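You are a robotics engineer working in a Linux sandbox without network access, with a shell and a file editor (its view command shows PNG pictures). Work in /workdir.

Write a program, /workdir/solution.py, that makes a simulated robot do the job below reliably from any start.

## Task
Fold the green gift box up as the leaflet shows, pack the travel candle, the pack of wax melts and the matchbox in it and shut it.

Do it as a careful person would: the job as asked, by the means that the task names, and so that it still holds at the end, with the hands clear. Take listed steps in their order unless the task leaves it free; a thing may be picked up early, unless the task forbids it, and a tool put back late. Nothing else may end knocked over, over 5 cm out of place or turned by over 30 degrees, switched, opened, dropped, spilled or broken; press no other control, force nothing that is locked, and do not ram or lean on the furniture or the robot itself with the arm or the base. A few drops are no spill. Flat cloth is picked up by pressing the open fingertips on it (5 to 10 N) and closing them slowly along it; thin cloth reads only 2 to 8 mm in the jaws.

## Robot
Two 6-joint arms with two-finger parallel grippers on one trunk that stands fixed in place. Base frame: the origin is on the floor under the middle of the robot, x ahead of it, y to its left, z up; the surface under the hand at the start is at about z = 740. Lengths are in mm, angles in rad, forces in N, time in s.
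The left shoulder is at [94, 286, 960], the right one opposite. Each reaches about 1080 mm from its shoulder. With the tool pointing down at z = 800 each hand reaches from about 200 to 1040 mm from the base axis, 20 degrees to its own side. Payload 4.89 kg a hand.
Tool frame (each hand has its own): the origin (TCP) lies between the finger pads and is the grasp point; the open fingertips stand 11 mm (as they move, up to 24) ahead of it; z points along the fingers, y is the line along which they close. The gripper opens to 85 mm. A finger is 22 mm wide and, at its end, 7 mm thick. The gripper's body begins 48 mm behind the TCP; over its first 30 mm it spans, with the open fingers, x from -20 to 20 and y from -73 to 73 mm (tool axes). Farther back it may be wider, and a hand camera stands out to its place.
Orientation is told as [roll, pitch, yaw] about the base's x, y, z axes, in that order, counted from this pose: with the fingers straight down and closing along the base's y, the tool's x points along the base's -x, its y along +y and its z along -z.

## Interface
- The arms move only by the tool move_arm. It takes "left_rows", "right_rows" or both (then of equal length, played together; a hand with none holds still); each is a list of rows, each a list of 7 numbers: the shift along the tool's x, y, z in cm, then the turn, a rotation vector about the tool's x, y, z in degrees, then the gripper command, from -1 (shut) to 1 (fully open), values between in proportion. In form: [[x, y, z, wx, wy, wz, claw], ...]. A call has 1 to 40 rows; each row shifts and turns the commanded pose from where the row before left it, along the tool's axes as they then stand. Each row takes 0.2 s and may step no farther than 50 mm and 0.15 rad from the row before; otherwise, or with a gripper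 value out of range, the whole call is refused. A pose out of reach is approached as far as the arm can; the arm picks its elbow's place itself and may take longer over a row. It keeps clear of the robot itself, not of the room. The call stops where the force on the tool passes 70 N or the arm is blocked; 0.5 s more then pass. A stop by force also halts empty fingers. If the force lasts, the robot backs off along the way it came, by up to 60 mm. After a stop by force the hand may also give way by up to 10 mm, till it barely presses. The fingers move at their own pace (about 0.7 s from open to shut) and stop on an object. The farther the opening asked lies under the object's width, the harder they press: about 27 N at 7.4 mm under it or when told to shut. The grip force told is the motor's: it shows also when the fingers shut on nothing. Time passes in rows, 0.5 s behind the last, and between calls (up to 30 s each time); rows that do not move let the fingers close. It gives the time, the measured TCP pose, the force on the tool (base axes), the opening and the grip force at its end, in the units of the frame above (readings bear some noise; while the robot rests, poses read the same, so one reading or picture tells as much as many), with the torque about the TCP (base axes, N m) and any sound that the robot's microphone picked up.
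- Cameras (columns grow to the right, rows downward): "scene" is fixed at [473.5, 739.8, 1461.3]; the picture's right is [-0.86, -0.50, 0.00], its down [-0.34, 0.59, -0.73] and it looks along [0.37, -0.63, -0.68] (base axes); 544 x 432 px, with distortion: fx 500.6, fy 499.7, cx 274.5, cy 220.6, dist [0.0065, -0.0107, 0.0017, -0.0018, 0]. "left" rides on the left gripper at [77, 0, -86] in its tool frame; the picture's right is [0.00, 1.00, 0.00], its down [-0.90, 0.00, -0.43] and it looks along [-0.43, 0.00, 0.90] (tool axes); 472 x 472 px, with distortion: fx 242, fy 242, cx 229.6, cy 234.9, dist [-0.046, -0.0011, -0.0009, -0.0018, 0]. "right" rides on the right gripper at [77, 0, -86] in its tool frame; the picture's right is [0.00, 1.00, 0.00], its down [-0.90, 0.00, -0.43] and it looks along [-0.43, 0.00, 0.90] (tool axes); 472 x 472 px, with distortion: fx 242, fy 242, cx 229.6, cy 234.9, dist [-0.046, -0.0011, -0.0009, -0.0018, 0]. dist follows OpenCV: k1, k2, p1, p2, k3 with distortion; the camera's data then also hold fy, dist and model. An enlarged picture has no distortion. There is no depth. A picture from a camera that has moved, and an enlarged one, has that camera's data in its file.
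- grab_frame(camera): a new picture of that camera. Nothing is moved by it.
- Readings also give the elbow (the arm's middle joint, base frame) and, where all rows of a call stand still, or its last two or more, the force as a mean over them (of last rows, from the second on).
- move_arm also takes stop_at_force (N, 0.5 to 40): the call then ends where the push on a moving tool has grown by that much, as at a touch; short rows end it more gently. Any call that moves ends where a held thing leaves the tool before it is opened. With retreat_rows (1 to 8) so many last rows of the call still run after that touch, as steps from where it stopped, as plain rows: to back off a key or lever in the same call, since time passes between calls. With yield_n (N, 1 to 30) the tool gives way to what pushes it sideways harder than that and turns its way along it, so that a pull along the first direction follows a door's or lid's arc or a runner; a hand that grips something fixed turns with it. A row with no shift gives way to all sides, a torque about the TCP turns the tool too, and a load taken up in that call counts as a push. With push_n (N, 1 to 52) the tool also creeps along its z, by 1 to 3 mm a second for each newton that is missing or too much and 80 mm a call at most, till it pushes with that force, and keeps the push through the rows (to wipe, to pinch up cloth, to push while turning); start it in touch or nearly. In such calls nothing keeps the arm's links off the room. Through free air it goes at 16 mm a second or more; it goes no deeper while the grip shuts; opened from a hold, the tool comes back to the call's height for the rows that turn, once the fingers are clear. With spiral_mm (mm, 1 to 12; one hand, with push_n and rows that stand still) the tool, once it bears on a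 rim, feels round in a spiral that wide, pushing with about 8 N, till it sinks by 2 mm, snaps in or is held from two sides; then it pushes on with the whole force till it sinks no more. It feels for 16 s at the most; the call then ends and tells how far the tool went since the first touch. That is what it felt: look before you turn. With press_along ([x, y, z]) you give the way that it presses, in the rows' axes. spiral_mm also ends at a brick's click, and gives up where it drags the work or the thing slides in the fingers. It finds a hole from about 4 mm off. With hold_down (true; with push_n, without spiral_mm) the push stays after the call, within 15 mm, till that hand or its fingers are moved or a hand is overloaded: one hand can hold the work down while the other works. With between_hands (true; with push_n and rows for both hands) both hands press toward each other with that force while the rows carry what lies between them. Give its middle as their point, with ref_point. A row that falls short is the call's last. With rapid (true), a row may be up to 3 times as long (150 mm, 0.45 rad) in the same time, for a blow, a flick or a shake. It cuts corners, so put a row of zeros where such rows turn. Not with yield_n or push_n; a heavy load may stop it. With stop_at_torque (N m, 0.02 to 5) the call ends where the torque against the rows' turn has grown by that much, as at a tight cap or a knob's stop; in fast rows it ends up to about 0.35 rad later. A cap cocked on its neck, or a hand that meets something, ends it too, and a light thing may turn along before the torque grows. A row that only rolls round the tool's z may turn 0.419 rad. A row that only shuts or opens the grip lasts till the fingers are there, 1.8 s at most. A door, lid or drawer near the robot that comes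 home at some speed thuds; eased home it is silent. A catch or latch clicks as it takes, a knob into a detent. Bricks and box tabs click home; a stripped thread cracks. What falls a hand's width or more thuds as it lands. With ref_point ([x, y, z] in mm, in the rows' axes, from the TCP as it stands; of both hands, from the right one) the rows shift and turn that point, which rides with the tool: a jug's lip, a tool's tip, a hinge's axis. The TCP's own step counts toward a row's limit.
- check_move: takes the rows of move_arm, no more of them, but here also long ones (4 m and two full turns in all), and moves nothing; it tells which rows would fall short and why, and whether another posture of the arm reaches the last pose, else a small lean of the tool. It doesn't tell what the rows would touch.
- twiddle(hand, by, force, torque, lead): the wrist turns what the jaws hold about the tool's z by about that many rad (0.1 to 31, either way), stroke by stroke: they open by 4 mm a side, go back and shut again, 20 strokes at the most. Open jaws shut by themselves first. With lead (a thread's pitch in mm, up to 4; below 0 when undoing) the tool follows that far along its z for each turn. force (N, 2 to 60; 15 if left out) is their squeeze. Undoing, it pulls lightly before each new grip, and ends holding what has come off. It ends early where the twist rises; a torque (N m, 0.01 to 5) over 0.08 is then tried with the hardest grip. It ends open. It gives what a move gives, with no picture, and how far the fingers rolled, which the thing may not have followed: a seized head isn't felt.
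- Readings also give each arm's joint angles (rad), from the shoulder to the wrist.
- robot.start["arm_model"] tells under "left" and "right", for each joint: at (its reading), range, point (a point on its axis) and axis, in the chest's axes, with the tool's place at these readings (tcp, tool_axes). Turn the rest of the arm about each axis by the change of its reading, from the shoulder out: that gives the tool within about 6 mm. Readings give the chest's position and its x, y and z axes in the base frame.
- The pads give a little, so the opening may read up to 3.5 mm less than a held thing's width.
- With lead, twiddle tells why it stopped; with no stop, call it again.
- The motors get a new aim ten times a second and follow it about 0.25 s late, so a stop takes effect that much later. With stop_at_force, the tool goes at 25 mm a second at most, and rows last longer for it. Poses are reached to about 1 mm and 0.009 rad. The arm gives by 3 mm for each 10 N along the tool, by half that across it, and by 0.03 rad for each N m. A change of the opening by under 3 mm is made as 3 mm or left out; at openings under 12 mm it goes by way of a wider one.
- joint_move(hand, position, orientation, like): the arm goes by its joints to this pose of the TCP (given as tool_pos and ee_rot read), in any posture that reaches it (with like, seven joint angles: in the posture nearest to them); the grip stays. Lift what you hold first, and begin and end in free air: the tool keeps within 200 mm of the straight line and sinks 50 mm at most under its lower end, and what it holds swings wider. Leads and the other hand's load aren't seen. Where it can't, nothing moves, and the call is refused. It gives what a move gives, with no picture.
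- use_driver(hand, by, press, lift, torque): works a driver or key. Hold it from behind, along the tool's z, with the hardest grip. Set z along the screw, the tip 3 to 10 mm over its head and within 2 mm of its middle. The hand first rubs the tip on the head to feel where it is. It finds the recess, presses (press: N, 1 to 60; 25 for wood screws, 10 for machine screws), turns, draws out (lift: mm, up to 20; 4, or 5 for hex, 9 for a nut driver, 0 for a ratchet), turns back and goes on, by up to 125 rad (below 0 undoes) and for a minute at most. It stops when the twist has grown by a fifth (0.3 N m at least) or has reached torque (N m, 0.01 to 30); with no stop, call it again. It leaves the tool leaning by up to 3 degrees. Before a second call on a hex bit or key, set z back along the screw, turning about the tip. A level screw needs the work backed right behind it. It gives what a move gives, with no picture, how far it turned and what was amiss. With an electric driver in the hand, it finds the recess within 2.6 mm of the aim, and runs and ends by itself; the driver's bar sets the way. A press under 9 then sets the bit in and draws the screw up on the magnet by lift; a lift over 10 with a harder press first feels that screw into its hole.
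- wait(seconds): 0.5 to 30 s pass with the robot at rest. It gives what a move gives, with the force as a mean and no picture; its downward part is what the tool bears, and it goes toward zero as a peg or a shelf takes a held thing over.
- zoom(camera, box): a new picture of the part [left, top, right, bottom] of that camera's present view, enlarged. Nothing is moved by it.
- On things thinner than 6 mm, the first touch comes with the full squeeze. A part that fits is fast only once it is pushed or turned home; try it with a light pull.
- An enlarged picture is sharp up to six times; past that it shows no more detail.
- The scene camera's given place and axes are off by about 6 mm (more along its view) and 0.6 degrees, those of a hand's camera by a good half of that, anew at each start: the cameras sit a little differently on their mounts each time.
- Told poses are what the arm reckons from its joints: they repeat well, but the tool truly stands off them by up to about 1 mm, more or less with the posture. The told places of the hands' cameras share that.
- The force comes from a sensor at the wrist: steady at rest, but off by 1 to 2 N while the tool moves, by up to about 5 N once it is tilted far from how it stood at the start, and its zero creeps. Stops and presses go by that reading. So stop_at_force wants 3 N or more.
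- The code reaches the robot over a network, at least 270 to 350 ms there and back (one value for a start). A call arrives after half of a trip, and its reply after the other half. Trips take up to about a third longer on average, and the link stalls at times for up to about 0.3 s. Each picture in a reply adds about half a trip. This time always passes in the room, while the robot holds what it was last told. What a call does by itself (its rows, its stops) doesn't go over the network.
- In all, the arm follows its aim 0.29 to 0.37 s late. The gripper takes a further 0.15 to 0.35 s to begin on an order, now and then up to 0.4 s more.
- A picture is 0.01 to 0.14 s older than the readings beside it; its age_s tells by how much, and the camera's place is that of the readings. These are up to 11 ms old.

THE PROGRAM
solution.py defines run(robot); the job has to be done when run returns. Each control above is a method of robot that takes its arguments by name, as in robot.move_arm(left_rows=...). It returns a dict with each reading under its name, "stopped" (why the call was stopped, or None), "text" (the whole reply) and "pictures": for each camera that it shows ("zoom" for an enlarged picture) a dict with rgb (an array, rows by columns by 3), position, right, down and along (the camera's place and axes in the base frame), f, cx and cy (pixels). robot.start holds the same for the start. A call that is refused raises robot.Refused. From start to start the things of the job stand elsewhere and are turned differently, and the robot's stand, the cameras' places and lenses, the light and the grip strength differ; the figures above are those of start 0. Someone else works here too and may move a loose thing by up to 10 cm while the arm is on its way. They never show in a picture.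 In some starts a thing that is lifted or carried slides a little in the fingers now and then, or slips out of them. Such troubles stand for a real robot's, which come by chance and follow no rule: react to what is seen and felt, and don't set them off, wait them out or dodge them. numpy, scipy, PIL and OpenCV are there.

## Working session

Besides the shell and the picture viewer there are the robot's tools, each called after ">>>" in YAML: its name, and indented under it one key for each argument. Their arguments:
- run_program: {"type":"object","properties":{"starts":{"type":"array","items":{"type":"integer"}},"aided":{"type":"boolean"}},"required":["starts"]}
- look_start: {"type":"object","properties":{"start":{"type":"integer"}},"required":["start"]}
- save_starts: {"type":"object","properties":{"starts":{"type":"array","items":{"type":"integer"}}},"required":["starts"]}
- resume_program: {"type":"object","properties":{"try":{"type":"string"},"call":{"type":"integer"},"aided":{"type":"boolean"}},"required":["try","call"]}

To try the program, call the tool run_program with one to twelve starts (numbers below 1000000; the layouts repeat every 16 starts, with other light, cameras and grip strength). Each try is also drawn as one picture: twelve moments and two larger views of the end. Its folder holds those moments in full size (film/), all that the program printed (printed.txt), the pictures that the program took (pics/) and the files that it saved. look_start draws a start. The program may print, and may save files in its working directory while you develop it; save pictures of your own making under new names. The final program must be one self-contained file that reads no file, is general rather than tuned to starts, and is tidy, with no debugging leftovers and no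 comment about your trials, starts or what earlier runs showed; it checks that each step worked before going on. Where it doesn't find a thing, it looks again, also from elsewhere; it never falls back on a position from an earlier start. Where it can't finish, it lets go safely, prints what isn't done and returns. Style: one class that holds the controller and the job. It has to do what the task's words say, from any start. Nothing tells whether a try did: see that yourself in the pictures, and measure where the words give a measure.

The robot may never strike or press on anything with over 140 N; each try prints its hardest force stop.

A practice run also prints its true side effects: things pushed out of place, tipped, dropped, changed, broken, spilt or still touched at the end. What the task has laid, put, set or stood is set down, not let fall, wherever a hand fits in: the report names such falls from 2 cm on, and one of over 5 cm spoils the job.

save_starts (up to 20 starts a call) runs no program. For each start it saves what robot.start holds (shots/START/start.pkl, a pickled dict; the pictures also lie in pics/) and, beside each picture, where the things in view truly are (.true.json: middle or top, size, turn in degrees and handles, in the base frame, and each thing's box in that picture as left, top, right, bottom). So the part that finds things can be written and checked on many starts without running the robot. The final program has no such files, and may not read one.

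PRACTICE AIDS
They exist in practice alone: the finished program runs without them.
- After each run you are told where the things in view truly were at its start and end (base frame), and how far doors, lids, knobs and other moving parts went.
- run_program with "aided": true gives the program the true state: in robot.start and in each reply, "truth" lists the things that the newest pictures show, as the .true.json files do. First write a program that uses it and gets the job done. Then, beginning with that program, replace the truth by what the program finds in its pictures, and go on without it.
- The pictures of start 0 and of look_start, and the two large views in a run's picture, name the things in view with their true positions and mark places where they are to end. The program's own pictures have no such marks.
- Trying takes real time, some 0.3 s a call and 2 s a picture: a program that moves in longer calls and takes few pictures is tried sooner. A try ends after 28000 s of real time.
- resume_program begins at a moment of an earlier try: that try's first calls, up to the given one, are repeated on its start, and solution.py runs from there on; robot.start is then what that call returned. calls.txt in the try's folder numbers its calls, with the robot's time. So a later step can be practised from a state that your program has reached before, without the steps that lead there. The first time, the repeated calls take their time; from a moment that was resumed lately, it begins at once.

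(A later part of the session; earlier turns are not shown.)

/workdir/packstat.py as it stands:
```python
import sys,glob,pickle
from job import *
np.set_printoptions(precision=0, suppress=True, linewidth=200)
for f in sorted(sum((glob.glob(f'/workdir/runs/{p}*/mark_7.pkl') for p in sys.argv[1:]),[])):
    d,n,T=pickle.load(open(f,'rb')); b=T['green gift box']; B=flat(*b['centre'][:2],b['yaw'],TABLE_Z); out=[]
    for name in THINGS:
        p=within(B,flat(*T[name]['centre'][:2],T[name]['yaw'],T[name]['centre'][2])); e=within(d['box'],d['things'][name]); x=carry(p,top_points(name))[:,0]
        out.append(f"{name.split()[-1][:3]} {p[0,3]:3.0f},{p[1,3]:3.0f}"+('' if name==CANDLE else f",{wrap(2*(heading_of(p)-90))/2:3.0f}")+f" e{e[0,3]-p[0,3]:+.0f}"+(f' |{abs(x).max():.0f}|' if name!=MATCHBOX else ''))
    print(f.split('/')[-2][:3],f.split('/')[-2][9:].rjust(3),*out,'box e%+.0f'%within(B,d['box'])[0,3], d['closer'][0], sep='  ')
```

```bash
cd /workdir && python3 packstat.py 063; cat parts/f_things.py
```

```text
063  301  can  46, 16 e-0 |74|  mel -51,  4,  0 e-1 |71|  mat  -3,-16,  0 e-1  box e-0  r
063  404  can  51, 15 e-1 |79|  mel -52,  2, 12 e-1 |79|  mat  -9, 21, -1 e-1  box e+0  l
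063  405  can  47, 16 e-0 |75|  mel -50, 10, -5 e-0 |73|  mat  -3,-16,  0 e-0  box e+1  l
063  408  can  46, 14 e-1 |74|  mel -51,  9, -8 e-1 |76|  mat  -5,-12,  0 e-1  box e+0  l
063  421  can  47, 16 e+0 |75|  mel -51,  6, -3 e-1 |73|  mat  -3,-17, -2 e+0  box e-0  l
063  430  can  45, 15 e+1 |73|  mel -51,  6, -1 e+0 |71|  mat  -6,-16,  0 e+0  box e-1  r

    def survey(self):
        """Finds the table, the blank, the things and whatever else stands about, and plans the work."""
        views = [self.view(camera, picture) for camera, picture in self.first_pictures.items()]
        self.find_table(views)
        for count, view in enumerate(self.roam()):
            views.append(view)
            if count == 0:
                continue
            views.append(self.view("scene"))
            if self.find_table(views):
                self.box = self.find_blank(views)
                if self.spot_things(THINGS, views) and self.box is not None:
                    break
        else:
            raise RuntimeError("the table, the blank or one of the things is not to be seen")
        self.find_clutter(views)
        x = within(self.table, self.box)[0, 3]
        for shift in (0, 200, -200):
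            target = carry(self.table, (x + shift, 30, 0))
            view = self.look(self.nearest_hand(target), target, 400, UP, 370, -self.table[:3, 1])
            if view and self.find_edge(view):
                self.box = self.fit_box([view, views[-1]], self.box, {}, (), ())[0]
                return self.plan()
        raise RuntimeError("the table's edge is not to be seen")

    def nearest_hand(self, point):
        return min(set(HANDS) - self.busy, key=lambda hand: np.linalg.norm(ARM_BASE * (1, -SIDE[hand], 1) - point))

    def drag_stops(self):
        """Where the blank is dragged to, one place after the other. It makes a large turn well away from the edge."""
        middle = flat(0, BALANCE_Y)
        lying = within(self.table, self.box @ middle)
        if abs(heading_of(lying)) < 25:
            return [self.places["edge"]]
        xs = np.linspace(lying[0, 3], within(self.table, self.places["edge"])[0, 3], 3)
        spots = [(x, y) for y in (175, 150, 125) for x in xs]
        spot = max(spots, key=lambda spot: min(265, self.clutter.query(spot)[0]))
        turning = [self.table @ flat(*spot, heading) @ np.linalg.inv(middle) for heading in (heading_of(lying), 0)]
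        return turning + [self.places["edge"]]

    def needed_ground(self):
        """Points of the table that the card or an arm will pass low over while the box is folded."""
        middle, card = flat(0, BALANCE_Y), card_points({})[::2] - (0, BALANCE_Y, 0)
        stops = [self.box, *self.drag_stops(), *(self.places[stage] for stage in STAGES[1:-2])]
        points = [carry(blend(a @ middle, b @ middle, share), card)
                  for a, b in zip(stops, stops[1:]) for share in np.linspace(0, 1, 12)]
        points += [carry(blend(stops[-1], self.places["packing"], share), FACES["floor"] * 1.3) for share in (0.3, 0.7, 1)]
        points += [carry(self.places["first wall"] @ motion, FACES[self.holder + " inner"])
                   for motion in (flat(0, 0, -SIDE[self.holder] * self.swing * share) for share in (0.3, 0.7, 1))]
        for stage, scenes in zip(STAGES, (edge_stage(self.holder), tipping_stage(self.holder), ear_stage(self.holder),
                                          first_wall_stage(self.holder, self.swing), second_wall_stage(OTHER[self.holder]))):
            for hand, path in (item for scene in scenes for item in scene.items()):
                balls = swept(hand, self.places[stage] @ poses_of(path))
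                points.append(balls[balls[:, 2] - balls[:, 3] < TABLE_Z + 35, :3])
        return cKDTree(np.vstack(points)[:, :2])

    # ------------------------------------------------------------------ handling the things

    def clear_ground(self):
        """Moves the things that lie in the way of the folding, or that the open box would put out of reach."""
        self.spot_things(THINGS, [self.view("scene")])
        ground = self.needed_ground()
        for name in THINGS:
            if ground.query(self.things[name][:2, 3])[0] < 55 or not self.in_reach(name, self.things[name], HANDS, moving_grips(name)):
                self.put_aside(name, ground, 1.5)

    def packers(self, box):
        return [hand for hand in HANDS if hand == self.closer or self.ease(box, [{hand: path} for path in packing_paths()]) > 3]

    def in_reach(self, name, pose, hands, grips):
        """Whether the thing can be taken at and about this pose while the box stands open at its place for packing."""
        card = carry(self.places["packing"], card_points(OPEN_BOX))
        return all(self.fitting_grips(name, shifted(pose, 12 * way), hands, grips, card) for way in (0 * X, X, Y, -Y, -X))

    def fitting_grips(self, name, pose, hands, grips, card=None):
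        """Cost, hand, grip and opening of the ways to take the thing at this pose, the cheapest first."""
        near, found = self.loose_points(name, card), []
        for hand, (grip, width) in itertools.product(hands, grips):
            at = pose @ grip
            joints = solve_arm(hand, [at, shifted(at, 35 * UP), backed(at, 115)])
            if not np.isnan(joints).any() and joints[:, 2].min() > 0.3 and np.ptp(joints[:, 5]) < 2:
                balls = place_arm(hand, joints, min(85, width + 20))[1]
                if self.room(balls, near).min() > 0:
                    cost = 12 * abs(at[2, 2] + 1) + (width > 60) + abs(joints[0] - self.joints(hand)) @ LEVERS / 1500
                    found.append((cost, hand, grip, width))
        return sorted(found, key=lambda way: way[0])

    def seek_thing(self, name, hand):
        """Looks for a thing: by the hand's camera as it stands, then from higher up, then from all round."""
        before = self.things[name]
        return (self.spot_things([name], [self.close_up(hand, before[:3, 3], 130)], before)
                or self.spot_things([name], [self.look(hand, before[:3, 3], 230, UP, 380)], before)
                or any(self.spot_things([name], [view, self.view("scene")]) for view in self.roam()))

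    def find_thing(self, name, hand):
        if not self.seek_thing(name, hand):
            raise RuntimeError(f"the {name} is not to be seen")

    def take(self, name, hand, grip, width):
        """Picks a thing up, unless it turns out to lie elsewhere. Returns whether it is held."""
        before = self.things[name]
        self.travel(hand, backed(before @ grip, 115), min(85, width + 20))
        above = self.aim[hand]
        self.find_thing(name, hand)
        at = self.things[name] @ grip
        if gap(at, before @ grip) > 25 or np.linalg.norm(turn_between(at, above)) > 0.3 or not reachable(hand, [at, backed(at, 45)]):
            return False
        if gap(above, self.aim[hand]) > 1:
            self.travel(hand, above)
        self.go(hand, backed(at, 45), backed(at, 28))
        if self.go(hand, at, step=5, stop_at_force=7):
            self.set_jaw(hand, width - 3.5)
            if self.carries(hand) and self.now[hand + "_opening"] < width + 3:
                self.load[hand] = name
                self.busy.add(hand)
                if self.go(hand, shifted(at, 35 * UP), step=12):
                    return True
        self.let_go(hand, min(85, width + 20))
        return False

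    def carries(self, hand):
        return self.now[hand + "_grasp_force"] > 3 or self.now[hand + "_opening"] > self.jaw[hand] + 2

    def let_go(self, hand, opening):
        self.load[hand] = None
        self.withdraw(hand, 25, 30, opening)

    def set_down(self, hand, pose):
        """Lowers the load till it stands, at this pose of the hand or above it. Returns whether it was still held."""
        if self.go(hand, shifted(pose, 9 * UP), step=3.5, stop_at_force=5):
            touched = not self.go(hand, shifted(pose, -2 * UP), step=1.5, stop_at_force=3)
            if touched and self.aim[hand][2, 3] < pose[2, 3]:
                self.go(hand, pose)
        return self.carries(hand)

    def put_aside(self, name, ground, detour):
        """Moves a thing to a near free spot off `ground`. A spot from which it cannot be packed costs `detour` more."""
        packers, height = self.packers(self.places["packing"]), THINGS[name]["size"][2]
        spots = grid(np.arange(self.ends[0] + 80, self.ends[1] - 80, 25), np.arange(70, 500, 25), height / 2).reshape(-1, 3)
        spots = carry(self.table, spots[self.clutter.query(spots[:, :2])[0] > 110])
        spots = spots[ground.query(spots[:, :2])[0] > 80]

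        def choose():
            free, now = spots, self.things[name]
            for other, pose in self.things.items():
                free = free[np.linalg.norm(free - pose[:3, 3], axis=1) > (50 if other == name else 115)]
            ways = self.fitting_grips(name, now, set(HANDS) - self.busy, moving_grips(name))[:10]
            moves = [(way[0] + np.linalg.norm(spot - now[:3, 3]) / 150 + abs(change) / 200, spot, change, *way[1:])
                     for way in ways for spot in free for change in (0, 35, -35, 75, -75)]
            best = np.inf,
            for cost, spot, change, hand, *grip in sorted(moves, key=lambda move: move[0]):
                if cost >= best[0]:
                    break
                goal = rigid(spot, now[:3, :3] @ turn(UP, change))
                if reachable(hand, goal @ grip[0]) and self.fitting_grips(name, goal, [hand], [grip]):
                    if not self.in_reach(name, goal, packers, packing_grips(name)):
                        cost += detour if self.in_reach(name, goal, [hand], [grip]) else detour + 4
                    best = min(best, (cost, goal, hand, *grip), key=lambda move: move[0])
            if len(best) == 1:
                raise RuntimeError(f"the {name} cannot be moved to a free spot")
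            return best[1:]

        for _ in range(7):
            goal, hand, grip, width = choose()
            if self.take(name, hand, grip, width):
                arrived = self.travel(hand, shifted(goal @ grip, 35 * UP)) and self.set_down(hand, goal @ grip)
                self.note_place(name, hand, grip)
                self.let_go(hand, min(85, width + 20))
                if arrived:
                    return
                self.find_thing(name, hand)
        raise RuntimeError(f"the {name} cannot be picked up")

    def pack_things(self):
        for name in THINGS:
            self.snags = 0
            for _ in range(10):
                if self.pack(name):
                    self.packed.append(name)
                    break
            else:
                raise RuntimeError(f"the {name} does not get into the box")

    def pack(self, name):
        """Tries to put a thing into the box. Returns whether it lies there."""
        thing, self.places["packing"] = THINGS[name], self.box
        ways = self.fitting_grips(name, self.things[name], self.packers(self.box), packing_grips(name))
        if not ways:
            self.put_aside(name, cKDTree(carry(self.box, card_points(self.angles) * 1.6)[:, :2]), 20)
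            return False
        _, hand, grip, width = ways[0]
        if not self.take(name, hand, grip, width):
            return False
        place = self.free_place(name)
        path = moved(self.box, packing_path(name, place))
        push = moved(self.box, pushing_path(name)) if thing["push"] and place == (*thing["place"], 0) else []
        held = self.travel(hand, path[0], then=path + push) and self.go(hand, path[1], step=15) and self.set_down(hand, path[-1])
        if held and (self.aim[hand] - path[-1])[2, 3] > 14 + 8 * (self.snags > 2):
            # It has met a wall or another thing. It goes back to where it lay, to be gripped anew.
            self.snags += 1
            lay = self.things[name] @ grip
            if self.go(hand, path[1], path[0], step=15) and self.travel(hand, shifted(lay, 35 * UP)):
                self.set_down(hand, lay)
        self.note_place(name, hand, grip)
        self.load[hand] = None
        self.set_jaw(hand, width + (7 if push else 4))
        if push and gap(self.aim[hand], path[-1]) < 15 and self.go(hand, push[0], step=3, stop_at_force=4):
            self.go(hand, *push[1:], step=6, twist=0.08)
            self.go(hand, shifted(self.aim[hand], -5 * np.sign(thing["push"][0]) * self.box[:3, 0]))
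        self.withdraw(hand, 85)
        return self.check_packed(name, hand)

    def check_packed(self, name, hand):
        """Returns whether the thing is in the box, and sees to it that it leaves room for the rest."""
        for nudges_left in (2, 1, 0):
            views = self.locate_box((hand, (0, -0.3, 1)), creases=("lid",))
            self.spot_things(self.packed, views, self.box)
            if not self.spot_things([name], views, self.box) and not self.seek_thing(name, hand):
                if self.spot_tumbled(name, views[0]):
                    return True
                raise RuntimeError(f"the {name} is not to be seen")
            if (abs(within(self.box, self.things[name])[:2, 3]) > (HALF_X - 12, HALF_Y - 6)).any():
                return False
            if not (nudges_left and self.nudge(name, hand)):
                return True

    def nudge(self, name, hand):
        """Moves a thing that lies in the way of the next one or of the lid's flaps. The smooth tin slides under a
        light press; the others are pushed from the side if the fingers fit in there. Returns whether it was tried."""
        thing, lying = THINGS[name], within(self.box, self.things[name])
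        at, outline = lying[:2, 3], carry(lying, top_points(name))[:, :2]
        extent = abs(outline - at).max(0)
        goal = np.clip(np.add(thing["place"], thing["push"]) if thing["push"] else at, extent - (73, 43), (73, 50) - extent)
        shift, side, y = goal - at, np.sign(goal - at)[0], np.clip(at[1], -20, 14)
        if abs(shift[0]) < 8 and (name != CANDLE or abs(shift[1]) < 25):
            return False
        if name == CANDLE:
            path = nudging_path((at[0], y), CARD + thing["size"][2] + 7, shift)
        else:
            beside = vec(side * (np.min(side * outline[abs(outline[:, 1] - y) < 12, 0], initial=HALF_X) - 18), y)
            if abs(beside[0]) > 55 or (abs(self.packed_points() - beside) < (15, 13)).all(1).any():
                return False
            path = nudging_path(beside, 8, (shift[0] + 5 * side, 0))
        path = moved(self.box, path)
        self.travel(hand, path[0], 0, then=path)
        self.go(hand, path[1], step=15)
        clear = self.go(hand, path[2], step=4, stop_at_force=4)
        if clear and name == CANDLE:
            self.press(hand, 4)
            self.press(hand, 4, shifted(path[3], (self.aim[hand] - path[3])[2, 3] * UP), step=5)
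        elif clear:
            self.go(hand, path[3], step=4, stop_at_force=6)
            self.go(hand, shifted(self.aim[hand], -6 * side * self.box[:3, 0]))
        self.withdraw(hand, 85)
        return clear

    def packed_points(self):
        points = [carry(within(self.box, self.things[name]), top_points(name))[:, :2] for name in self.packed]
        return np.vstack(points + [(0, 4 * HALF_Y)])

    def free_place(self, name):
        """Where the thing and the fingers beside it have room among the packed things; else on the last of them."""
        (length, width, _), planned, taken = THINGS[name]["size"], THINGS[name]["place"], self.packed_points()

        def room(place, offset=(0, 0), reach=(width / 2, length / 2)):
            return (abs(taken - place - offset) - reach).max(1).min()

        def finger_room(place, thickness):
            return room(place, (0, -THINGS[name]["offset"]), (width / 2 + thickness, 12))

        def merit(place):
            return min(3.5, room(place)) + min(2, finger_room(place, 9)) / 1.5 - np.hypot(*np.subtract(place, planned)) / 30

        best = max(itertools.product(range(-28, 29), range(length // 2 - 44, 49 - length // 2, 2)), key=merit)
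        if not self.packed or room(best) > 1 and self.snags < 2:
            # A finger thickens above its tip. In a narrow gap it stays a little higher, or it would wedge a neighbour aside.
            return *best, 7 * (finger_room(best, 15) < 0)
        beneath = self.packed[-1]
        return *np.clip(within(self.box, self.things[beneath])[:2, 3], (-46, -6), (46, 12)), THINGS[beneath]["size"][2]

    def note_place(self, name, hand, grip):
        """A thing that is let go or lost lies about under the hand."""
        pose = self.pose(hand) @ np.linalg.inv(grip)
        self.things[name] = flat(*pose[:2, 3], heading_of(pose), self.things[name][2, 3])
```

```bash
cd /workdir && ls runs/063_start404 && grep -n "leant" runs/063_*/printed.txt | head; sed -n 1,200p parts/a_head.py
```

```text
calls.txt
film
film.png
log.txt
mark_0.pkl
mark_1.pkl
mark_2.pkl
mark_3.pkl
mark_4.pkl
mark_5.pkl
mark_6.pkl
mark_7.pkl
mark_8.pkl
mark_9.pkl
pics
printed.txt
solution.py
v_105_box.pkl
v_10_thing.pkl
v_123_box.pkl
v_131_box.pkl
v_141_box.pkl
v_172_box.pkl
v_199_box.pkl
v_207_box.pkl
v_209_thing.pkl
v_216_thing.pkl
v_218_thing.pkl
v_236_box.pkl
v_236_thing.pkl
v_238_thing.pkl
v_251_thing.pkl
v_267_box.pkl
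v_267_thing.pkl
v_270_thing.pkl
v_283_box.pkl
v_283_thing.pkl
v_28_box.pkl
v_295_box.pkl
v_308_box.pkl
v_319_box.pkl
v_334_box.pkl
v_36_box.pkl
v_51_box.pkl
v_57_box.pkl
v_5_survey.pkl
v_5_thing.pkl
v_67_box.pkl
v_85_box.pkl
v_8_thing.pkl
"""Folds a roll-end gift box from its flat blank, packs three things in it and shuts it."""
import itertools
import re

import cv2
import numpy as np
from scipy.optimize import least_squares
from scipy.spatial import cKDTree
from scipy.spatial.transform import Rotation

HANDS = ("left", "right")
SIDE = {"left": -1, "right": 1}
OTHER = {"left": "right", "right": "left"}
TOOL_DOWN = np.diag([-1.0, 1.0, -1.0])
X, Y, UP = np.eye(3)
TABLE_Z = 740.0
# The upper corner of the kitchen counter, with some margin, from the near left corner of the table's top.
COUNTER = np.array([177.0, -328.0, 185.0])

# The left arm; the right one is its mirror image.
ARM_BASE, UPPER_ARM, FOREARM, NECK, HAND = np.array([60.0, 420.0, 960.0]), 425.0, 392.0, 100.0, 242.0
SHOULDER_INSET, FOREARM_INSET, WRIST_INSET = 138.0, 7.0, 134.0
JOINT_LOW, JOINT_HIGH = np.array([[-2.9, -1.6, 0.22, -1.1, 0.3, -3.0], [2.9, 1.9, 2.75, 4.7, 2.84, 3.0]])
LEVERS = np.array([850.0, 850.0, 600.0, 300.0, 270.0, 100.0])
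HAND_CAMERA = np.array([77.0, 0.0, -86.0])
# Where the parts begin in the row of balls that encloses an arm.
FIRST_WRIST_BALL, FIRST_HAND_BALL, FIRST_GRIPPER_BALL, FIRST_FINGER_BALL = 17, 24, 30, 38

# The things in packing order: length, width, height, where each is set down and how far it is then pushed aside.
CANDLE, MELTS, MATCHBOX = "travel candle", "pack of wax melts", "matchbox"
THINGS = {
    CANDLE: dict(size=(56, 56, 26), place=(18, 12), push=(29, 7), bite=11, offset=0),
    MELTS: dict(size=(72, 40, 18), place=(-26, 4), push=(-24, 0), bite=11, offset=0),
    MATCHBOX: dict(size=(56, 36, 17), place=(-2, -16), push=None, bite=9, offset=4),
}
# The diameter of the white label on the candle's lid.
LABEL = 47.0

# The box, in its own frame: origin under the middle of its floor, x to the right, y towards the lid.
CARD = 1.5
HALF_X, HALF_Y = 90.7, 53.6
EAR_X, WING_X, RIM = 88.4, 82.5, 4.7
LID_Y, TUCK_Y, BALANCE_Y = 113.6, 218.1, 57.0
OVERHANG, KNEE = 28.0, 32.0
STAGES = ("edge", "tipping", "ears", "first wall", "second wall", "packing", "closing")
# What a place costs the plan if it leaves an arm next to no room.
TIGHT = 15
OPEN_BOX = {"front": 90, "back": 90, **{f"{hand} {panel}": 90 for hand in HANDS
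                                        for panel in ("outer", "rim", "inner", "front ear", "back ear")}}


def both_halves(half):
    return half + [(-x, y) for x, y in reversed(half)]


def strip(x0, y0, x1, y1):
    return [(x0, -y0), (x1, -y1), (x1, y1), (x0, y0)]


def blank_panels():
    """For each panel of the flat blank: the panel it hangs on, a point on its crease, the way it points, its outline."""
    ear = [(EAR_X, 56.5), (133, 56.5), (137, 60), (137, 97.5), (113.5, 111.5), (EAR_X, 112.5)]
    wing = [(WING_X, 114.5), (95, 118), (105, 123.5), (122, 141), (135.5, 159), (135.5, 195), (WING_X, 214)]
    tuck = [(78.5, TUCK_Y), (78.5, 252), (76, 262), (68, 270.5), (57, 273.5)]
    panels = {
        "floor": (None, (0, 0), (0, 1), both_halves([(HALF_X, -HALF_Y), (HALF_X, HALF_Y)])),
        "front": ("floor", (0, -HALF_Y), (0, -1), both_halves([(EAR_X, -HALF_Y), (EAR_X, -113), (10, -113), (7, -105)])),
        "back": ("floor", (0, HALF_Y), (0, 1), both_halves([(EAR_X, HALF_Y), (EAR_X, LID_Y)])),
        "lid": ("back", (0, LID_Y), (0, 1), both_halves([(83.5, LID_Y), (83.5, TUCK_Y)])),
        "tuck": ("lid", (0, TUCK_Y), (0, 1), both_halves(tuck)),
    }
    for hand, side in SIDE.items():
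        for name, parent, crease, outline in [
                ("front ear", "front", EAR_X, [(x, -y) for x, y in ear]), ("back ear", "back", EAR_X, ear),
                ("outer", "floor", HALF_X, strip(HALF_X, 54.5, 150.8, 54.5)),
                ("rim", hand + " outer", 150.8, strip(150.8, 54.5, 155.5, 52)),
                ("inner", hand + " rim", 155.5, strip(155.5, 51.5, 215, 48.5)), ("wing", "lid", WING_X, wing)]:
            panels[f"{hand} {name}"] = parent, (side * crease, 0), (side, 0), [(side * x, y) for x, y in outline]
    return panels


PANELS = blank_panels()


def vec(*values):
    return np.array(values, float)


def unit(v):
    return np.asarray(v, float) / np.linalg.norm(v, axis=-1, keepdims=True)


def dot(a, b):
    return np.sum(a * b, axis=-1)


def sin(degrees):
    return np.sin(np.radians(degrees))


def cos(degrees):
    return np.cos(np.radians(degrees))


def wrap(degrees):
    return (degrees + 180) % 360 - 180


def turn(axis, degrees):
    return cv2.Rodrigues(unit(axis) * np.radians(degrees))[0]


def rigid(position=(0, 0, 0), axes=np.eye(3)):
    pose = np.eye(4)
    pose[:3, :3], pose[:3, 3] = axes, position
    return pose


def flat(x, y, heading=0.0, z=0.0):
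    return rigid((x, y, z), turn(UP, heading))


def hinge(point, axis, degrees):
    """The motion that turns space about a line."""
    axes = turn(axis, degrees)
    return rigid(np.asarray(point, float) - axes @ point, axes)


def carry(pose, points):
    return np.asarray(points, float) @ pose[:3, :3].T + pose[:3, 3]


def within(frame, pose):
    """A pose as seen from a frame."""
    return np.linalg.solve(frame, pose)


def shifted(pose, by):
    return rigid(by) @ pose


def backed(pose, by):
    return pose @ rigid((0, 0, -by))


def heading_of(pose):
    return np.degrees(np.arctan2(pose[1, 0], pose[0, 0]))


def gap(a, b):
    return np.linalg.norm(a[:3, 3] - b[:3, 3])


def turn_between(a, b):
    return Rotation.from_matrix(a[:3, :3].T @ b[:3, :3]).as_rotvec()


def blend(a, b, share):
    return rigid(a[:3, 3] + share * (b[:3, 3] - a[:3, 3]), a[:3, :3] @ cv2.Rodrigues(share * turn_between(a, b))[0])


def tip_ahead(opening):
    """How far the fingertips stand ahead of the tool's origin."""
    return np.interp(opening, [0, 20, 40, 60, 85], [24, 24, 22.2, 18.6, 11])


def tool(tip, along, camera, opening=0.0, finger=None):
    """The tool pose that points along `along`, camera to the side of `camera`, with `tip` between the
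    fingertips or, given `finger`, at the inner edge of the fingertip that lies on that side."""
    z = unit(along)
    x = unit(np.asarray(camera, float) - z * (z @ camera))
    y = np.cross(z, x)
    origin = np.asarray(tip, float) - tip_ahead(opening) * z
    if finger is not None:
        origin = origin - np.sign(y @ finger) * y * opening / 2
    return rigid(origin, np.column_stack([x, y, z]))


def touching(panel, spot, along, camera):
    """The pose of a shut hand whose fingertips touch the outer face of a panel at `spot` (as on the flat blank)."""
    pose = tool((0, 0, 0), along, camera)
    corners = carry(pose, [(x * sx, y * sy, z) for sx in (-1, 1) for sy in (-1, 1)
                           for x, y, z in ((11, 0, 24), (11, 5.8, 24), (7, 13, 17.5))])
    inward = panel[:3, 2]
    depth = corners @ inward
    weights = np.exp((depth - depth.max()) / 2.5)
    contact = weights @ corners / weights.sum()
    contact += inward * (depth.max() - contact @ inward)
    return shifted(pose, carry(panel, (*spot, 0)) - contact)


def folded(name, angles):
    """Where a panel of the flat blank goes when the creases stand at `angles`."""
    parent, crease, (dx, dy), _ = PANELS[name]
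    if parent is None:
        return np.eye(4)
    return folded(parent, angles) @ hinge((*crease, CARD / 2), (dy, -dx, 0), angles.get(name, 0.0))


def outline_of(name):
```

```bash
cd /workdir && awk '/\[20[0-9]\]/{f=1} f' runs/063_start404/printed.txt | cut -c1-230 | head -130
```

```text
(no output)
```

```bash
cd /workdir && cat packstat.py; awk '/^\[20[6-9]\]/{f=1} f' runs/063_start404/log.txt | cut -c1-200 | head -120
```

```text
import sys,glob,pickle
from job import *
np.set_printoptions(precision=0, suppress=True, linewidth=200)
for f in sorted(sum((glob.glob(f'/workdir/runs/{p}*/mark_7.pkl') for p in sys.argv[1:]),[])):
    d,n,T=pickle.load(open(f,'rb')); b=T['green gift box']; B=flat(*b['centre'][:2],b['yaw'],TABLE_Z); out=[]
    for name in THINGS:
        p=within(B,flat(*T[name]['centre'][:2],T[name]['yaw'],T[name]['centre'][2])); e=within(d['box'],d['things'][name]); x=carry(p,top_points(name))[:,0]
        out.append(f"{name.split()[-1][:3]} {p[0,3]:3.0f},{p[1,3]:3.0f}"+('' if name==CANDLE else f",{wrap(2*(heading_of(p)-90))/2:3.0f}")+f" e{e[0,3]-p[0,3]:+.0f}"+(f' |{abs(x).max():.0f}|' if name!=MATCHBOX else ''))
    print(f.split('/')[-2][:3],f.split('/')[-2][9:].rjust(3),*out,'box e%+.0f'%within(B,d['box'])[0,3], d['closer'][0], sep='  ')
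```

```bash
cd /workdir && grep -n "" runs/063_start404/log.txt | cut -c1-200 | awk -F: '$1>0' | grep -n "== \|step" | head -20; tail -150 runs/063_start404/log.txt | head -100 | cut -c1-220
```

```text
1:1:=== 0 find the blank and the things: call 0 t=0
6:6:=== 1 take up the blank: call 7 t=10
25:25:=== 2 raise the front and back walls: call 62 t=128
41:41:=== 3 fold the ears in: call 92 t=245
53:53:=== 4 raise the side walls and roll the inner walls in: call 123 t=370
86:86:=== 5 lock the side walls: call 194 t=576
90:90:=== 6 pack the things: call 207 t=601
136:136:=== 7 fold the lid's wings: call 283 t=764
145:145:=== 8 fold the tuck flap: call 308 t=852
151:151:=== 9 shut the lid: call 319 t=887
   spot[10] True matchbox [-1.2 -2.9] 1
[13] set_jaw<take R o=56.0/17N 
[14] take<take R matchbox@709,-111,784,27,0
[15] travel<put_aside R matchbox@690,-161,783,26,0
[16] set_down<put_aside R o=56.0/18N matchbox@690,-162,758,26,0
[17] set_down<put_aside R o=56.0/18N STOP in row 8 (right hand): the force on the tool changed b matchbox@690,-161,749,26,0
[22] press<drag L F=[-2.4  0.8  8.5] 
[23] press<drag L F=[2.4 0.3 6.8] box@628,207,741,-88,0
   fit[28] 2v q=0.99 err -4.3,5.0,0.3
[31] press<drag L F=[-1.5  0.4  9.5] 
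[32] press<drag L F=[1.3 0.  8.2] box@616,208,741,-90,0
   fit[36] 2v q=1.00 err -4.2,5.4,-0.1
   fit[51] 7v q=0.99 err -0.4,0.5,-0.5 F 2/nan
[54] press<pin L F=[-1.6  0.1 12.2] 
   fit[57] 2v q=1.00 err 0.7,0.5,-0.3 F 2/0
[60] set_jaw<grip_card R o=2.0/30N F=29
[62] take_blank<_run_code R F=49
=== 2 raise the front and back walls: call 62 t=128
[64] slide_to<raise_walls R box@599,182,742,-96,2
   fit[67] 2v q=1.03 err 0.6,-0.5,0.2
[70] press<pin L F=[-5.5 -1.7 19.5] 
[71] raise_walls<_run_code R F=[3.1 4.8 4.2] B=138 F=-16 box@691,171,777,-97,138
[73] raise_walls<_run_code R B=78 F=11 box@642,177,796,-97,79
[74] withdraw<raise_walls L B=81 F=8 box@640,177,795,-98,82
[77] slide_to<raise_walls R B=88 F=2 box@738,203,795,-106,88
[78] raise_walls<_run_code R B=67 F=90 box@702,212,741,-106,0
[79] raise_walls<_run_code R STOP in row 3 (right hand): the force on the tool changed b 
   fit[85] 3v q=1.00 err -0.9,1.6,0.1 B 68/67
[87] set_front_wall<raise_walls L B=43
[88] set_front_wall<raise_walls R F=141
[89] wait<set_front_wall Rfe=-4
[90] set_front_wall<raise_walls R F=90 Rfe=-1
[91] set_front_wall<raise_walls L B=55
=== 3 fold the ears in: call 92 t=245
[94] sweep<fold_ears L B=63 Lbe=161
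[96] sweep<fold_ears L Lbe=97
[99] sweep<fold_ears L Lfe=155
[101] sweep<fold_ears L Lfe=93
   fit[105] 2v q=0.98 err -0.6,0.5,0.1 B 63/63 Lw 0/nan Lbe 90/96 Lfe 90/93
[108] set_jaw<grip_card L o=2.0/29N 
[112] sweep<fold_ears R Rbe=162
[114] sweep<fold_ears R Rbe=96
[117] sweep<fold_ears R Rfe=155
[119] sweep<fold_ears R Rfe=93
   fit[123] 2v q=0.98 err 0.0,1.4,-0.0 B 61/61 Rw 1/nan Rbe 99/96 Rfe 90/93
=== 4 raise the side walls and roll the inner walls in: call 123 t=370
[126] raise_side_wall<fold_side_walls L Ro=54 box@691,174,816,-105,55
[128] raise_side_wall<fold_side_walls L Ro=28 box@701,213,741,-105,0
   fit[131] 2v q=0.97 err 0.9,1.4,-0.1 Ro 28/28 B 62/62
[133] raise_side_wall<fold_side_walls R Ro=89
[135] raise_side_wall<fold_side_walls R Ro=49
[137] set_jaw<withdraw L F=85
   fit[141] 2v q=0.98 err -0.2,0.3,0.0 B 63/62 F 86/85 Ro 50/49
[144] set_jaw<grip_card L o=2.0/28N Lbe=89
[145] fold_side_walls<_run_code L B=87
[146] roll_inner_wall<fold_side_walls R Ri=11 Ro=91 Rt=74
[147] roll_inner_wall<fold_side_walls R Lbe=92 Ri=44 Rt=100 box@698,216,741,-107,0
[148] roll_inner_wall<fold_side_walls R STOP in row 4 (right hand): the held thing left the tool; t Rbe=93 Rfe=90 Ri=52
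[150] roll_inner_wall<fold_side_walls R Ri=60 Rt=102
[151] roll_inner_wall<fold_side_walls R Rbe=89 Ri=64
[152] roll_inner_wall<fold_side_walls R STOP in row 3 (right hand): the held thing left the tool; t Ri=94 Rt=85
[156] set_jaw<roll_inner_wall R o=7.2/5N 
[161] set_jaw<grip_card R o=6.8/35N 
[165] slide_to<fold_side_walls R box@698,210,741,-65,0
[167] raise_side_wall<fold_side_walls R !heard: click, click Rt=88 box@681,247,816,-65,54
[169] raise_side_wall<fold_side_walls R box@699,211,741,-65,0
   fit[172] 2v q=1.19 err -0.4,-0.3,-1.0 Lo 28/nan B 87/87
[174] raise_side_wall<fold_side_walls L Lo=90
[176] raise_side_wall<fold_side_walls L Lo=49
[178] roll_inner_wall<fold_side_walls L Li=11 Lo=90 Lt=74
[179] roll_inner_wall<fold_side_walls L Li=39 Lt=103
[180] roll_inner_wall<fold_side_walls L Li=50
[181] roll_inner_wall<fold_side_walls L Li=57
[182] roll_inner_wall<fold_side_walls L Lbe=90 Lfe=90 Li=62
[183] roll_inner_wall<fold_side_walls L STOP in row 3 (left hand): the held thing left the tool; th Li=93 Lt=86
[184] roll_inner_wall<fold_side_walls L STOP in row 1 (left hand): the held thing left the tool; th 
[188] set_jaw<roll_inner_wall L o=6.5/35N 
[192] slide_to<fold_side_walls R box@703,211,741,-90,0
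=== 5 lock the side walls: call 194 t=576
   fit[199] 2v q=0.93 err 1.0,1.6,0.6 LID -4/-1 Lt 90/88 Rt 90/88
[202] press<press_rim L F=[-1.   0.6  8.4] !heard: click, click F=89 Li=90 Lt=89
   fit[207] 2v q=0.94 err -0.1,2.0,0.1 LID -0/-1 Lt 90/89 Rt 90/88
=== 6 pack the things: call 207 t=601
   spot[209] True candle [1.1 0.4]
[210] take<take L candle@732,512,753,106,0
   spot[216] True candle [ 0.6 -0.1]
   spot[218] True candle [ 1.1 -0.1]
[221] set_jaw<take L o=56.0/20N 
[222] take<take L candle@732,512,788,106,0
[224] travel<pack L candle@669,194,844,76,0
[225] pack<pack_things L candle@704,195,816,75,0
[226] set_down<pack L o=56.0/21N candle@716,195,763,75,0
[227] set_down<pack L o=56.0/20N STOP in row 8 (left hand): the force on the tool changed by candle@716,195,755,75,0
[228] set_down<pack L o=56.0/20N 
[231] pack<pack_things L candle@719,166,755,75,0
   fit[236] 2v q=0.83 err -0.3,1.3,-0.3 LID -2/-2
   spot[236] True
   spot[236] True candle [-0.9  2. ]
[237] travel<take R pillar candle@1170,-220,795,180,0
   spot[238] True melts [ 0.4 -2. ] 0
```

```bash
cd /workdir && sed -n 108,175p runs/063_start404/log.txt | cut -c1-220; grep -n "B=4\|B 6" runs/063_start405/log.txt | head -20; sed -n 25,55p runs/063_start405/log.txt | cut -c1-200
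```

```text
[241] set_jaw<take R o=39.6/10N 
[242] take<take R melts@949,-71,784,45,0
[243] travel<put_aside R melts@792,-88,784,45,0
[244] set_down<put_aside R o=39.6/9N melts@792,-88,757,45,0
[245] set_down<put_aside R o=39.6/9N STOP in row 8 (right hand): the force on the tool changed b melts@792,-88,749,45,0
[246] set_down<put_aside R o=39.6/10N 
   spot[251] True melts [0.4 0.2] -1
[254] set_jaw<take L o=39.6/10N 
[255] take<take L melts@792,-88,784,44,0
[256] travel<pack L melts@671,239,841,0,0
[257] pack<pack_things L melts@706,239,812,0,0
[258] set_down<pack L o=39.6/10N melts@710,238,759,0,0
[259] set_down<pack L o=39.6/10N STOP in row 8 (left hand): the force on the tool changed by melts@710,238,751,0,0
[262] pack<pack_things L melts@706,264,751,12,0
   fit[267] 2v q=0.80 err 0.7,1.6,-0.3 LID -2/-2
   spot[267] True candle [-1.   0.6]
   spot[267] True melts [0.8 0.1] -1
   spot[270] True matchbox [ 1.6 -0.4] -0
[273] set_jaw<take L o=36.0/20N 
[274] take<take L matchbox@689,-161,783,26,0
[275] travel<pack L matchbox@670,221,841,0,0
[276] pack<pack_things L matchbox@705,221,813,0,0
[277] set_down<pack L o=36.0/21N matchbox@725,221,766,0,0
[278] set_down<pack L o=36.0/20N STOP in row 4 (left hand): the force on the tool changed by 
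[279] set_jaw<pack L matchbox@725,221,750,-1,0 candle@719,161,755,74,0
   fit[283] 2v q=0.89 err 0.3,1.2,-0.5 LID -2/-2
   spot[283] True candle [1.2 0.7] melts [1.2 0.4] -1
   spot[283] True matchbox [1.7 0.9] 1
=== 7 fold the lid's wings: call 283 t=764
[286] set_jaw<grip_card L o=6.8/35N 
[289] sweep<fold_wings R Rw=154
[291] sweep<fold_wings R Rw=91
   fit[295] 2v q=0.89 err 1.4,1.8,-0.1 Rw 94/nan LID -2/-2 TUCK 2/nan
[298] set_jaw<grip_card R o=6.5/34N 
[302] sweep<fold_wings L Lw=156
[304] sweep<fold_wings L Lw=92
   fit[308] 2v q=0.94 err 0.1,0.1,-0.3 Lw 93/nan LID -3/-1 TUCK 2/nan
=== 8 fold the tuck flap: call 308 t=852
[311] set_jaw<fold_tuck L LID=-5
[312] fold_tuck<_run_code L LID=-27 TUCK=94
[314] fold_tuck<_run_code L F=[ 0.8 -1.  11.3] B=91 LID=-1 TUCK=58
[315] set_jaw<withdraw L LID=-7
   fit[319] 2v q=0.93 err 0.6,0.7,-0.0 LID -6/-8 TUCK 54/55
=== 9 shut the lid: call 319 t=887
[324] shut_lid<_run_code R STOP in row 5 (right hand): the force on the tool changed b 
[325] press<shut_lid R F=[-0.7 -0.1 17. ] 
[327] shut_lid<_run_code L LID=54 TUCK=118
[328] shut_lid<_run_code L LID=86 TUCK=93
[329] press<shut_lid L LID=91 TUCK=89
   fit[334] 2v q=0.86 err 0.3,1.2,0.4 LID 90/91 TUCK 90/89
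38:   fit[84] 3v q=1.06 err 1.1,1.1,0.6 B 66/65
39:[86] set_front_wall<raise_walls L B=44
49:   fit[104] 2v q=1.02 err 1.1,1.8,0.7 B 63/62 Lw 2/nan Lbe 99/97 Lfe 91/94
55:   fit[122] 2v q=0.95 err 1.1,-0.1,-0.3 B 61/61 Rw 0/nan Rbe 90/94 Rfe 90/92
59:   fit[130] 2v q=0.94 err 0.7,-0.3,0.2 Ro 28/27 B 62/62
63:   fit[140] 2v q=1.05 err 0.2,0.6,0.1 B 62/62 F 86/84 Ro 49/48
[60] set_jaw<grip_card R o=2.0/22N F=29 box@616,276,741,-89,0
[62] take_blank<_run_code R F=49
=== 2 raise the front and back walls: call 62 t=123
[64] slide_to<raise_walls R box@588,277,741,-104,2
   fit[67] 2v q=0.97 err 1.9,0.0,-0.0
[70] press<pin L F=[-6.4 -0.2 20.6] 
[71] raise_walls<_run_code R B=138 F=-16 box@678,255,777,-104,138
[73] raise_walls<_run_code R B=78 F=11 box@630,267,795,-104,79
[74] withdraw<raise_walls L B=81 box@628,268,794,-105,82
[75] make_way<raise_walls L F=7
[76] slide_to<raise_walls R B=95 F=-4 box@719,271,794,-111,95
[77] raise_walls<_run_code R B=65 F=90 box@690,281,741,-111,0
[78] raise_walls<_run_code R STOP in row 2 (right hand): the force on the tool changed b 
   fit[84] 3v q=1.06 err 1.1,1.1,0.6 B 66/65
[86] set_front_wall<raise_walls L B=44
[87] set_front_wall<raise_walls R F=141
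[88] wait<set_front_wall Rfe=-4
[89] set_front_wall<raise_walls R F=90
[90] set_front_wall<raise_walls L B=55
=== 3 fold the ears in: call 91 t=236
[93] sweep<fold_ears L B=63 Lbe=163
[95] sweep<fold_ears L Lbe=97
[98] sweep<fold_ears L Lfe=156
[100] sweep<fold_ears L Lfe=94
   fit[104] 2v q=1.02 err 1.1,1.8,0.7 B 63/62 Lw 2/nan Lbe 99/97 Lfe 91/94
[107] set_jaw<grip_card L o=2.0/22N 
[111] sweep<fold_ears R Rbe=159
[113] sweep<fold_ears R Rbe=94
[116] sweep<fold_ears R Rfe=154
[118] sweep<fold_ears R Rfe=92
   fit[122] 2v q=0.95 err 1.1,-0.1,-0.3 B 61/61 Rw 0/nan Rbe 90/94 Rfe 90/92
```

```bash
cd /workdir && cat parts/b_paths.py
```

```text
# Hand poses in the box's frame.

def table_pin(hand, panel):
    """Shut fingertips just over the floor or the tuck flap of the flat card, the hand leaning to its own side."""
    x, y, lean = {"floor": (55, 22, -0.2), "tuck": (62, 255, 0.3)}[panel]
    return tool((SIDE[hand] * x, y, 7), (-0.8 * SIDE[hand], -lean, -1), -Y)


def front_grip(hand, angle=90.0, tipped=0.0):
    """The hand holds the front wall at `angle`, with the floor `tipped` about its back crease."""
    side = SIDE[hand]
    grip = tool((35 * side, -HALF_Y - 23, CARD / 2), (-side * sin(25), cos(25), 0), side * X)
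    return hinge((0, HALF_Y, CARD / 2), -X, tipped) @ folded("front", {"front": angle}) @ grip


def tipping_path(hand):
    """The floor is tipped over until the back crease is folded far enough to stay up."""
    return [shifted(front_grip(hand, 50 - 68 * tipped / 140, tipped), (1 + sin(tipped)) * UP) for tipped in range(0, 141, 10)]


def leaning_path(hand):
    """The fingertips lean the back wall and the lid away from the box's floor."""
    side = SIDE[hand]
    return [tool(carry(folded("lid", {"back": angle}), (side * 60, LID_Y + 35, 7)), (-0.8 * side, 0.6, -1), -Y)
            for angle in (88, 66, 44)]


def ear_path(hand, wall):
    """The fingertips sweep an ear round to 160 degrees, from where it springs back to a right angle."""
    side, way = SIDE[hand], {"front": -1, "back": 1}[wall]
    name, path = f"{hand} {wall} ear", []
    for angle in range(-35, 161, 15):
        if wall == "back":
            # The hand turns its narrow side to the lid's wing, which swings forward with the back wall.
            stand, lean = 60, np.interp(angle, [0, 80, 130, 160], [0.1, -0.65, -0.65, -0.55])
            out, roll = np.interp(angle, [70, 130], [1.15, 0.8]), np.interp(angle, [15, 120], [0, 85])
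        else:
            stand, lean, out, roll = 90, np.interp(angle, [0, 160], [0.2, -0.1]), 0.45, 0
        panel = folded(name, {wall: stand, name: angle})
        pose = touching(panel, (side * (EAR_X + 36), way * (HALF_Y + 26)), (-side * out, -way * lean, -1),
                        (side * cos(roll), -sin(roll), 0))
        path.append(shifted(pose, UP * max(0.0, 17 - carry(pose, (0, 0, 24))[2])))
    return [shifted(path[0], (side * 50, 0, 40) if wall == "back" else 70 * UP)] + path


def ear_grip(hand, angle):
    """The hand holds the back wall at `angle` by its ear."""
    side, name = SIDE[hand], hand + " back ear"
    grip = tool((side * (EAR_X + 22), HALF_Y + 26, CARD / 2), (-side * sin(34), -cos(34), 0), side * X)
    return folded(name, {"back": angle, name: 90}) @ grip


def tilting_motions(towards, swing):
    """The box is tilted over the crease of a side wall, which then stands off the table. A hand that would run out
    of reach swings the box round meanwhile."""
    side = SIDE[towards]
    return [flat(0, 0, -side * swing * share, 1) @ hinge((side * HALF_X, 0, 0), side * Y, 55 * share)
            for share in np.linspace(0, 1, 6)]


def side_wall_path(hand):
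    """The fingertips go under the side wall and push it upright. They slide down it only once it is steep, or its
    edge would catch under the finger's knuckle."""
    side, path = SIDE[hand], []
    for outer, curl, spot in [(12, 0, 262), (12, 0, 200), (30, 2, 200), (48, 4, 200), (64, 8, 197), (76, 8, 184), (83, 3, 162),
                              (88, 0, 142), (91, 0, 134)]:
        angles = {hand + " outer": outer, hand + " rim": curl, hand + " inner": curl}
        panel = folded(hand + (" inner" if spot > 155 else " outer"), angles)
        path.append(touching(panel, (side * spot, 0), (-side * sin(48), 0, -cos(48)), -Y))
    path[0][2, 3] = path[1][2, 3] = path[1][2, 3] + 3
    return path


def rolling_path(hand):
    """Poses and openings: one finger rolls the inner wall over while the other backs the outer wall."""
    side, path = SIDE[hand], []
    for outer, curl in [(42, 0), (56, 2), (70, 12), (82, 22), (88, 30)] + [(90, c) for c in (38, 45, 52, 59, 66, 72)]:
        angles = {hand + " outer": outer, hand + " rim": curl, hand + " inner": curl}
        tip = carry(folded(hand + " inner", angles), (side * np.interp(curl, [45, 60], [199, 204]), -4, 0))
        tilt = np.interp(curl, [45, 72], [48, 0])
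        opening = max((HALF_X + CARD / 2 - side * tip[0]) / cos(tilt), 58 if curl < 45 else 0)
        path.append((tool(tip, (-side * sin(tilt), 0, -cos(tilt)), -Y, opening, UP - side * X), opening))
    return path


def pinching_path(hand):
    """The jaws bring the inner wall against the outer one. Pushed higher up, it would jam on the floor."""
    side = SIDE[hand]
    return [(tool((side * (HALF_X + CARD / 2), -4, height), -UP, -Y, opening, side * X), opening)
            for opening, height in ((29, 14.5), (24, 11.5), (20, 10), (16, 10), (12, 10.5), (6, 11.5))]


def wall_grip(hand, height=26.0):
    """The hand holds a finished side wall."""
    return tool((SIDE[hand] * (HALF_X - RIM / 2), -12, height), (0, sin(22), -cos(22)), -Y)


def rim_press(hand):
    """The fingertips rest on a side wall's rim, over the inner wall."""
    side = SIDE[hand]
    return tool((side * (HALF_X - 3.2), -16, 62.5), (0, sin(8), -cos(8)), side * X)


def rim_hold(hand):
    """The fingertips rest on a side wall's outer edge and lean out, which leaves the lid room to pass."""
    side = SIDE[hand]
    return tool((side * (HALF_X + 6.2), -12, 59.2), (-side * sin(25), 0, -cos(25)), side * X)


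def thing_grip(name, heading=0.0, lean=10.0):
    """Pose and opening of a hand that holds a thing, in the frame of the thing's middle. As they are left out,
    `heading` and `lean` give the grip for packing."""
    thing = THINGS[name]
    length, width, height = thing["size"]
    across = length if heading % 180 else width
    tip = (thing["offset"] * (across == width), 0, max(height - thing["bite"], 3 + 11 * abs(sin(lean))) - height / 2)
    return flat(0, 0, heading) @ tool(tip, (-sin(lean), 0, -cos(lean)), X, across), across


def thing_grips(name, leans, step):
    return [thing_grip(name, heading, lean) for lean in leans for heading in range(0, 360, 30 if name == CANDLE else step)]


def moving_grips(name):
    return thing_grips(name, (0, 12, -15, 25, -28, -40), 90)


def packing_grips(name):
    return thing_grips(name, (10,), 180)


def packing_path(name, place):
    """The thing comes in over the front wall, under the lid's overhang, and down to its place."""
    x, y, z = place
    pose = flat(x, y, -90, CARD + THINGS[name]["size"][2] / 2) @ thing_grip(name)[0]
    return [shifted(pose, by) for by in ((0, -35 - y, 90), (0, -max(0, y), 62), (0, 0, z + 8), (0, 0, z))]


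def pushing_path(name):
    """One open finger pushes the thing aside, while the hand tilts to keep the other clear of the wall."""
    thing = THINGS[name]
    (x, y), (dx, dy), (_, width, height) = thing["place"], thing["push"], thing["size"]
    side, lean = np.sign(dx), turn(X, 10)
    return [tool((x - side * (width / 2 + 3.5 * (tilt == 0)) + dx * share, y + dy * share,
                  CARD + height - thing["bite"] + 2 * share),
                 lean @ (side * sin(tilt) * X - cos(tilt) * UP), lean @ -Y, width + 7, -side * X)
            for share, tilt in ((0, 0), (0, 9), (0.25, 16), (0.5, 22), (0.75, 27), (1, 31))]


def nudging_path(spot, height, shift):
    """Shut fingertips come in over the front wall, go down to a spot in the box and slide along."""
    x, y = spot
    tips = (x, -35, 105), (x, min(0, y), 75), (x, y, height), (x + shift[0], y + shift[1], height)
    return [tool(tip, (0, sin(10), -cos(10)), -Y) for tip in tips]


def packing_paths():
    return [np.array(packing_path(name, (*thing["place"], 0)) + (pushing_path(name) if thing["push"] else []))
            for name, thing in THINGS.items()]


def wing_path(hand):
    """The fingertips sweep a wing of the upright lid round, from where it springs back to a right angle."""
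    side, name, path = SIDE[hand], hand + " wing", []
    for angle in range(-28, 153, 15):
        lean = np.interp(angle, [0, 60, 120], [0.4, -0.1, -0.7])
        path.append(touching(folded(name, {"back": 87, name: angle}), (side * (WING_X + 42), LID_Y + 48),
                             (-side * 1.2, -lean, -1), side * X))
    return [shifted(path[0], (side * 50, 0, 30))] + path


def tuck_fork(hand, lid, tuck):
    """The jaws straddle the tuck flap. Towards the end they reach its crease, where they push the lid back."""
    spot = (SIDE[hand] * 45, TUCK_Y + np.interp(tuck, [0, 90], [20, 7]), CARD / 2)
    slope = max(27, 93 - lid - tuck)
    return tool(carry(folded("tuck", {"back": 87, "lid": lid, "tuck": tuck}), spot), (0, cos(slope), -sin(slope)), SIDE[hand] * X)


def tuck_path(hand, lid=0.0, tuck=0.0):
    """The jaws fold the tuck flap to a right angle, and bend the lid back meanwhile."""
    return [tuck_fork(hand, *angles) for angles in np.linspace((lid, tuck), (-24, 90), 8)]


def curling_path(hand, lid=0.0, tuck=55.0):
    """The front finger bears on the tuck flap, curls it against the lid's spring, and leads it down behind the front
    wall, while the rear finger takes the lid along."""
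    path = []
    for lid, tuck, lean in ((lid, tuck, 5), (max(lid, 18), tuck + 4, 8), (max(lid, 30), 68, 10), (max(lid, 36), 80, 14),
                            (max(lid, 39), 95, 17), (41, 110, 15), (43, 120, 8), (51, 120, 16), (59, 120, 24), (66, 118, 32)):
        tip = carry(folded("tuck", {"back": 90, "lid": lid, "tuck": tuck}), (SIDE[hand] * 30, TUCK_Y + 30, 0))
        path.append(tool(tip, (0, sin(lean), -cos(lean)), SIDE[hand] * X, KNEE, -Y))
    return [shifted(path[0], 30 * UP)] + path


def lid_path(hand):
    """The hand turns about its rear finger, so that the front one lifts off the tuck flap, and pushes the lid down."""
    path = []
    for lid, lean in ((67, 20), (68, 5), (69, -10), (70, -20), (78, -20), (86, -16)):
        tip = carry(folded("lid", {"back": 90, "lid": lid}), (SIDE[hand] * 30, TUCK_Y - 24, 0))
        path.append(tool(tip, (0, sin(lean), -cos(lean)), SIDE[hand] * X, KNEE, Y))
    return path


def poses_of(path):
    return np.array([step[0] if isinstance(step, tuple) else step for step in path])


def moved(frame, path):
    return [(frame @ step[0], step[1]) if isinstance(step, tuple) else frame @ step for step in path]


# What the two hands do at the same time, stage by stage, for choosing where the box is to lie.

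def edge_stage(holder):
    grip, pin = front_grip(holder, 30), table_pin(OTHER[holder], "floor")
    return [{holder: [backed(grip, 45), grip, front_grip(holder, 50)], OTHER[holder]: [shifted(pin, 30 * UP), pin]}]


def tipping_stage(holder):
    pin = table_pin(OTHER[holder], "tuck")
    return [{holder: tipping_path(holder), OTHER[holder]: [shifted(pin, 30 * UP), pin]}]


def ear_stage(holder):
    scenes = [{holder: [front_grip(holder, 10, 80)]},
              {holder: [front_grip(holder), front_grip(holder, 142)], OTHER[holder]: leaning_path(OTHER[holder])},
              {hand: [front_grip(hand), backed(front_grip(hand), 55)] for hand in HANDS}]
    return scenes + [{OTHER[hand]: [front_grip(OTHER[hand])], hand: ear_path(hand, "back") + ear_path(hand, "front")}
                     for hand in HANDS]


def first_wall_stage(hand, swing):
    other = OTHER[hand]
    return [{other: [motion @ front_grip(other) for motion in tilting_motions(hand, swing)]},
            {other: [front_grip(other)], hand: side_wall_path(hand)},
            {other: [backed(ear_grip(other, 62), 50), ear_grip(other, 62), ear_grip(other, 89)]},
            {other: [ear_grip(other, 89)], hand: rolling_path(hand) + [backed(wall_grip(hand), 55)]}]


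def second_wall_stage(hand):
    other = OTHER[hand]
    return [{other: [motion @ wall_grip(other) for motion in tilting_motions(hand, 0)]},
            {other: [wall_grip(other)], hand: side_wall_path(hand) + rolling_path(hand)}]


def packing_stage(closer):
    holder = OTHER[closer]
    return [{closer: [backed(wall_grip(closer), 60), wall_grip(closer)], holder: wing_path(holder)},
            {holder: [wall_grip(holder)]}, *({closer: path} for path in packing_paths()),
            *({hand: [shifted(rim_press(hand), 30 * UP)]} for hand in HANDS)]


def closing_stage(closer):
    holder = OTHER[closer]
    return [{holder: [backed(wall_grip(holder), 60), wall_grip(holder)],
             closer: wing_path(closer) + tuck_path(closer) + [backed(tuck_fork(closer, *angles), 50) for angles in ((0, 0), (8, 52))]},
            {holder: [shifted(rim_hold(holder), 40 * UP), rim_hold(holder)],
             closer: curling_path(closer) + lid_path(closer)}, {closer: [wall_grip(closer)]}]
```

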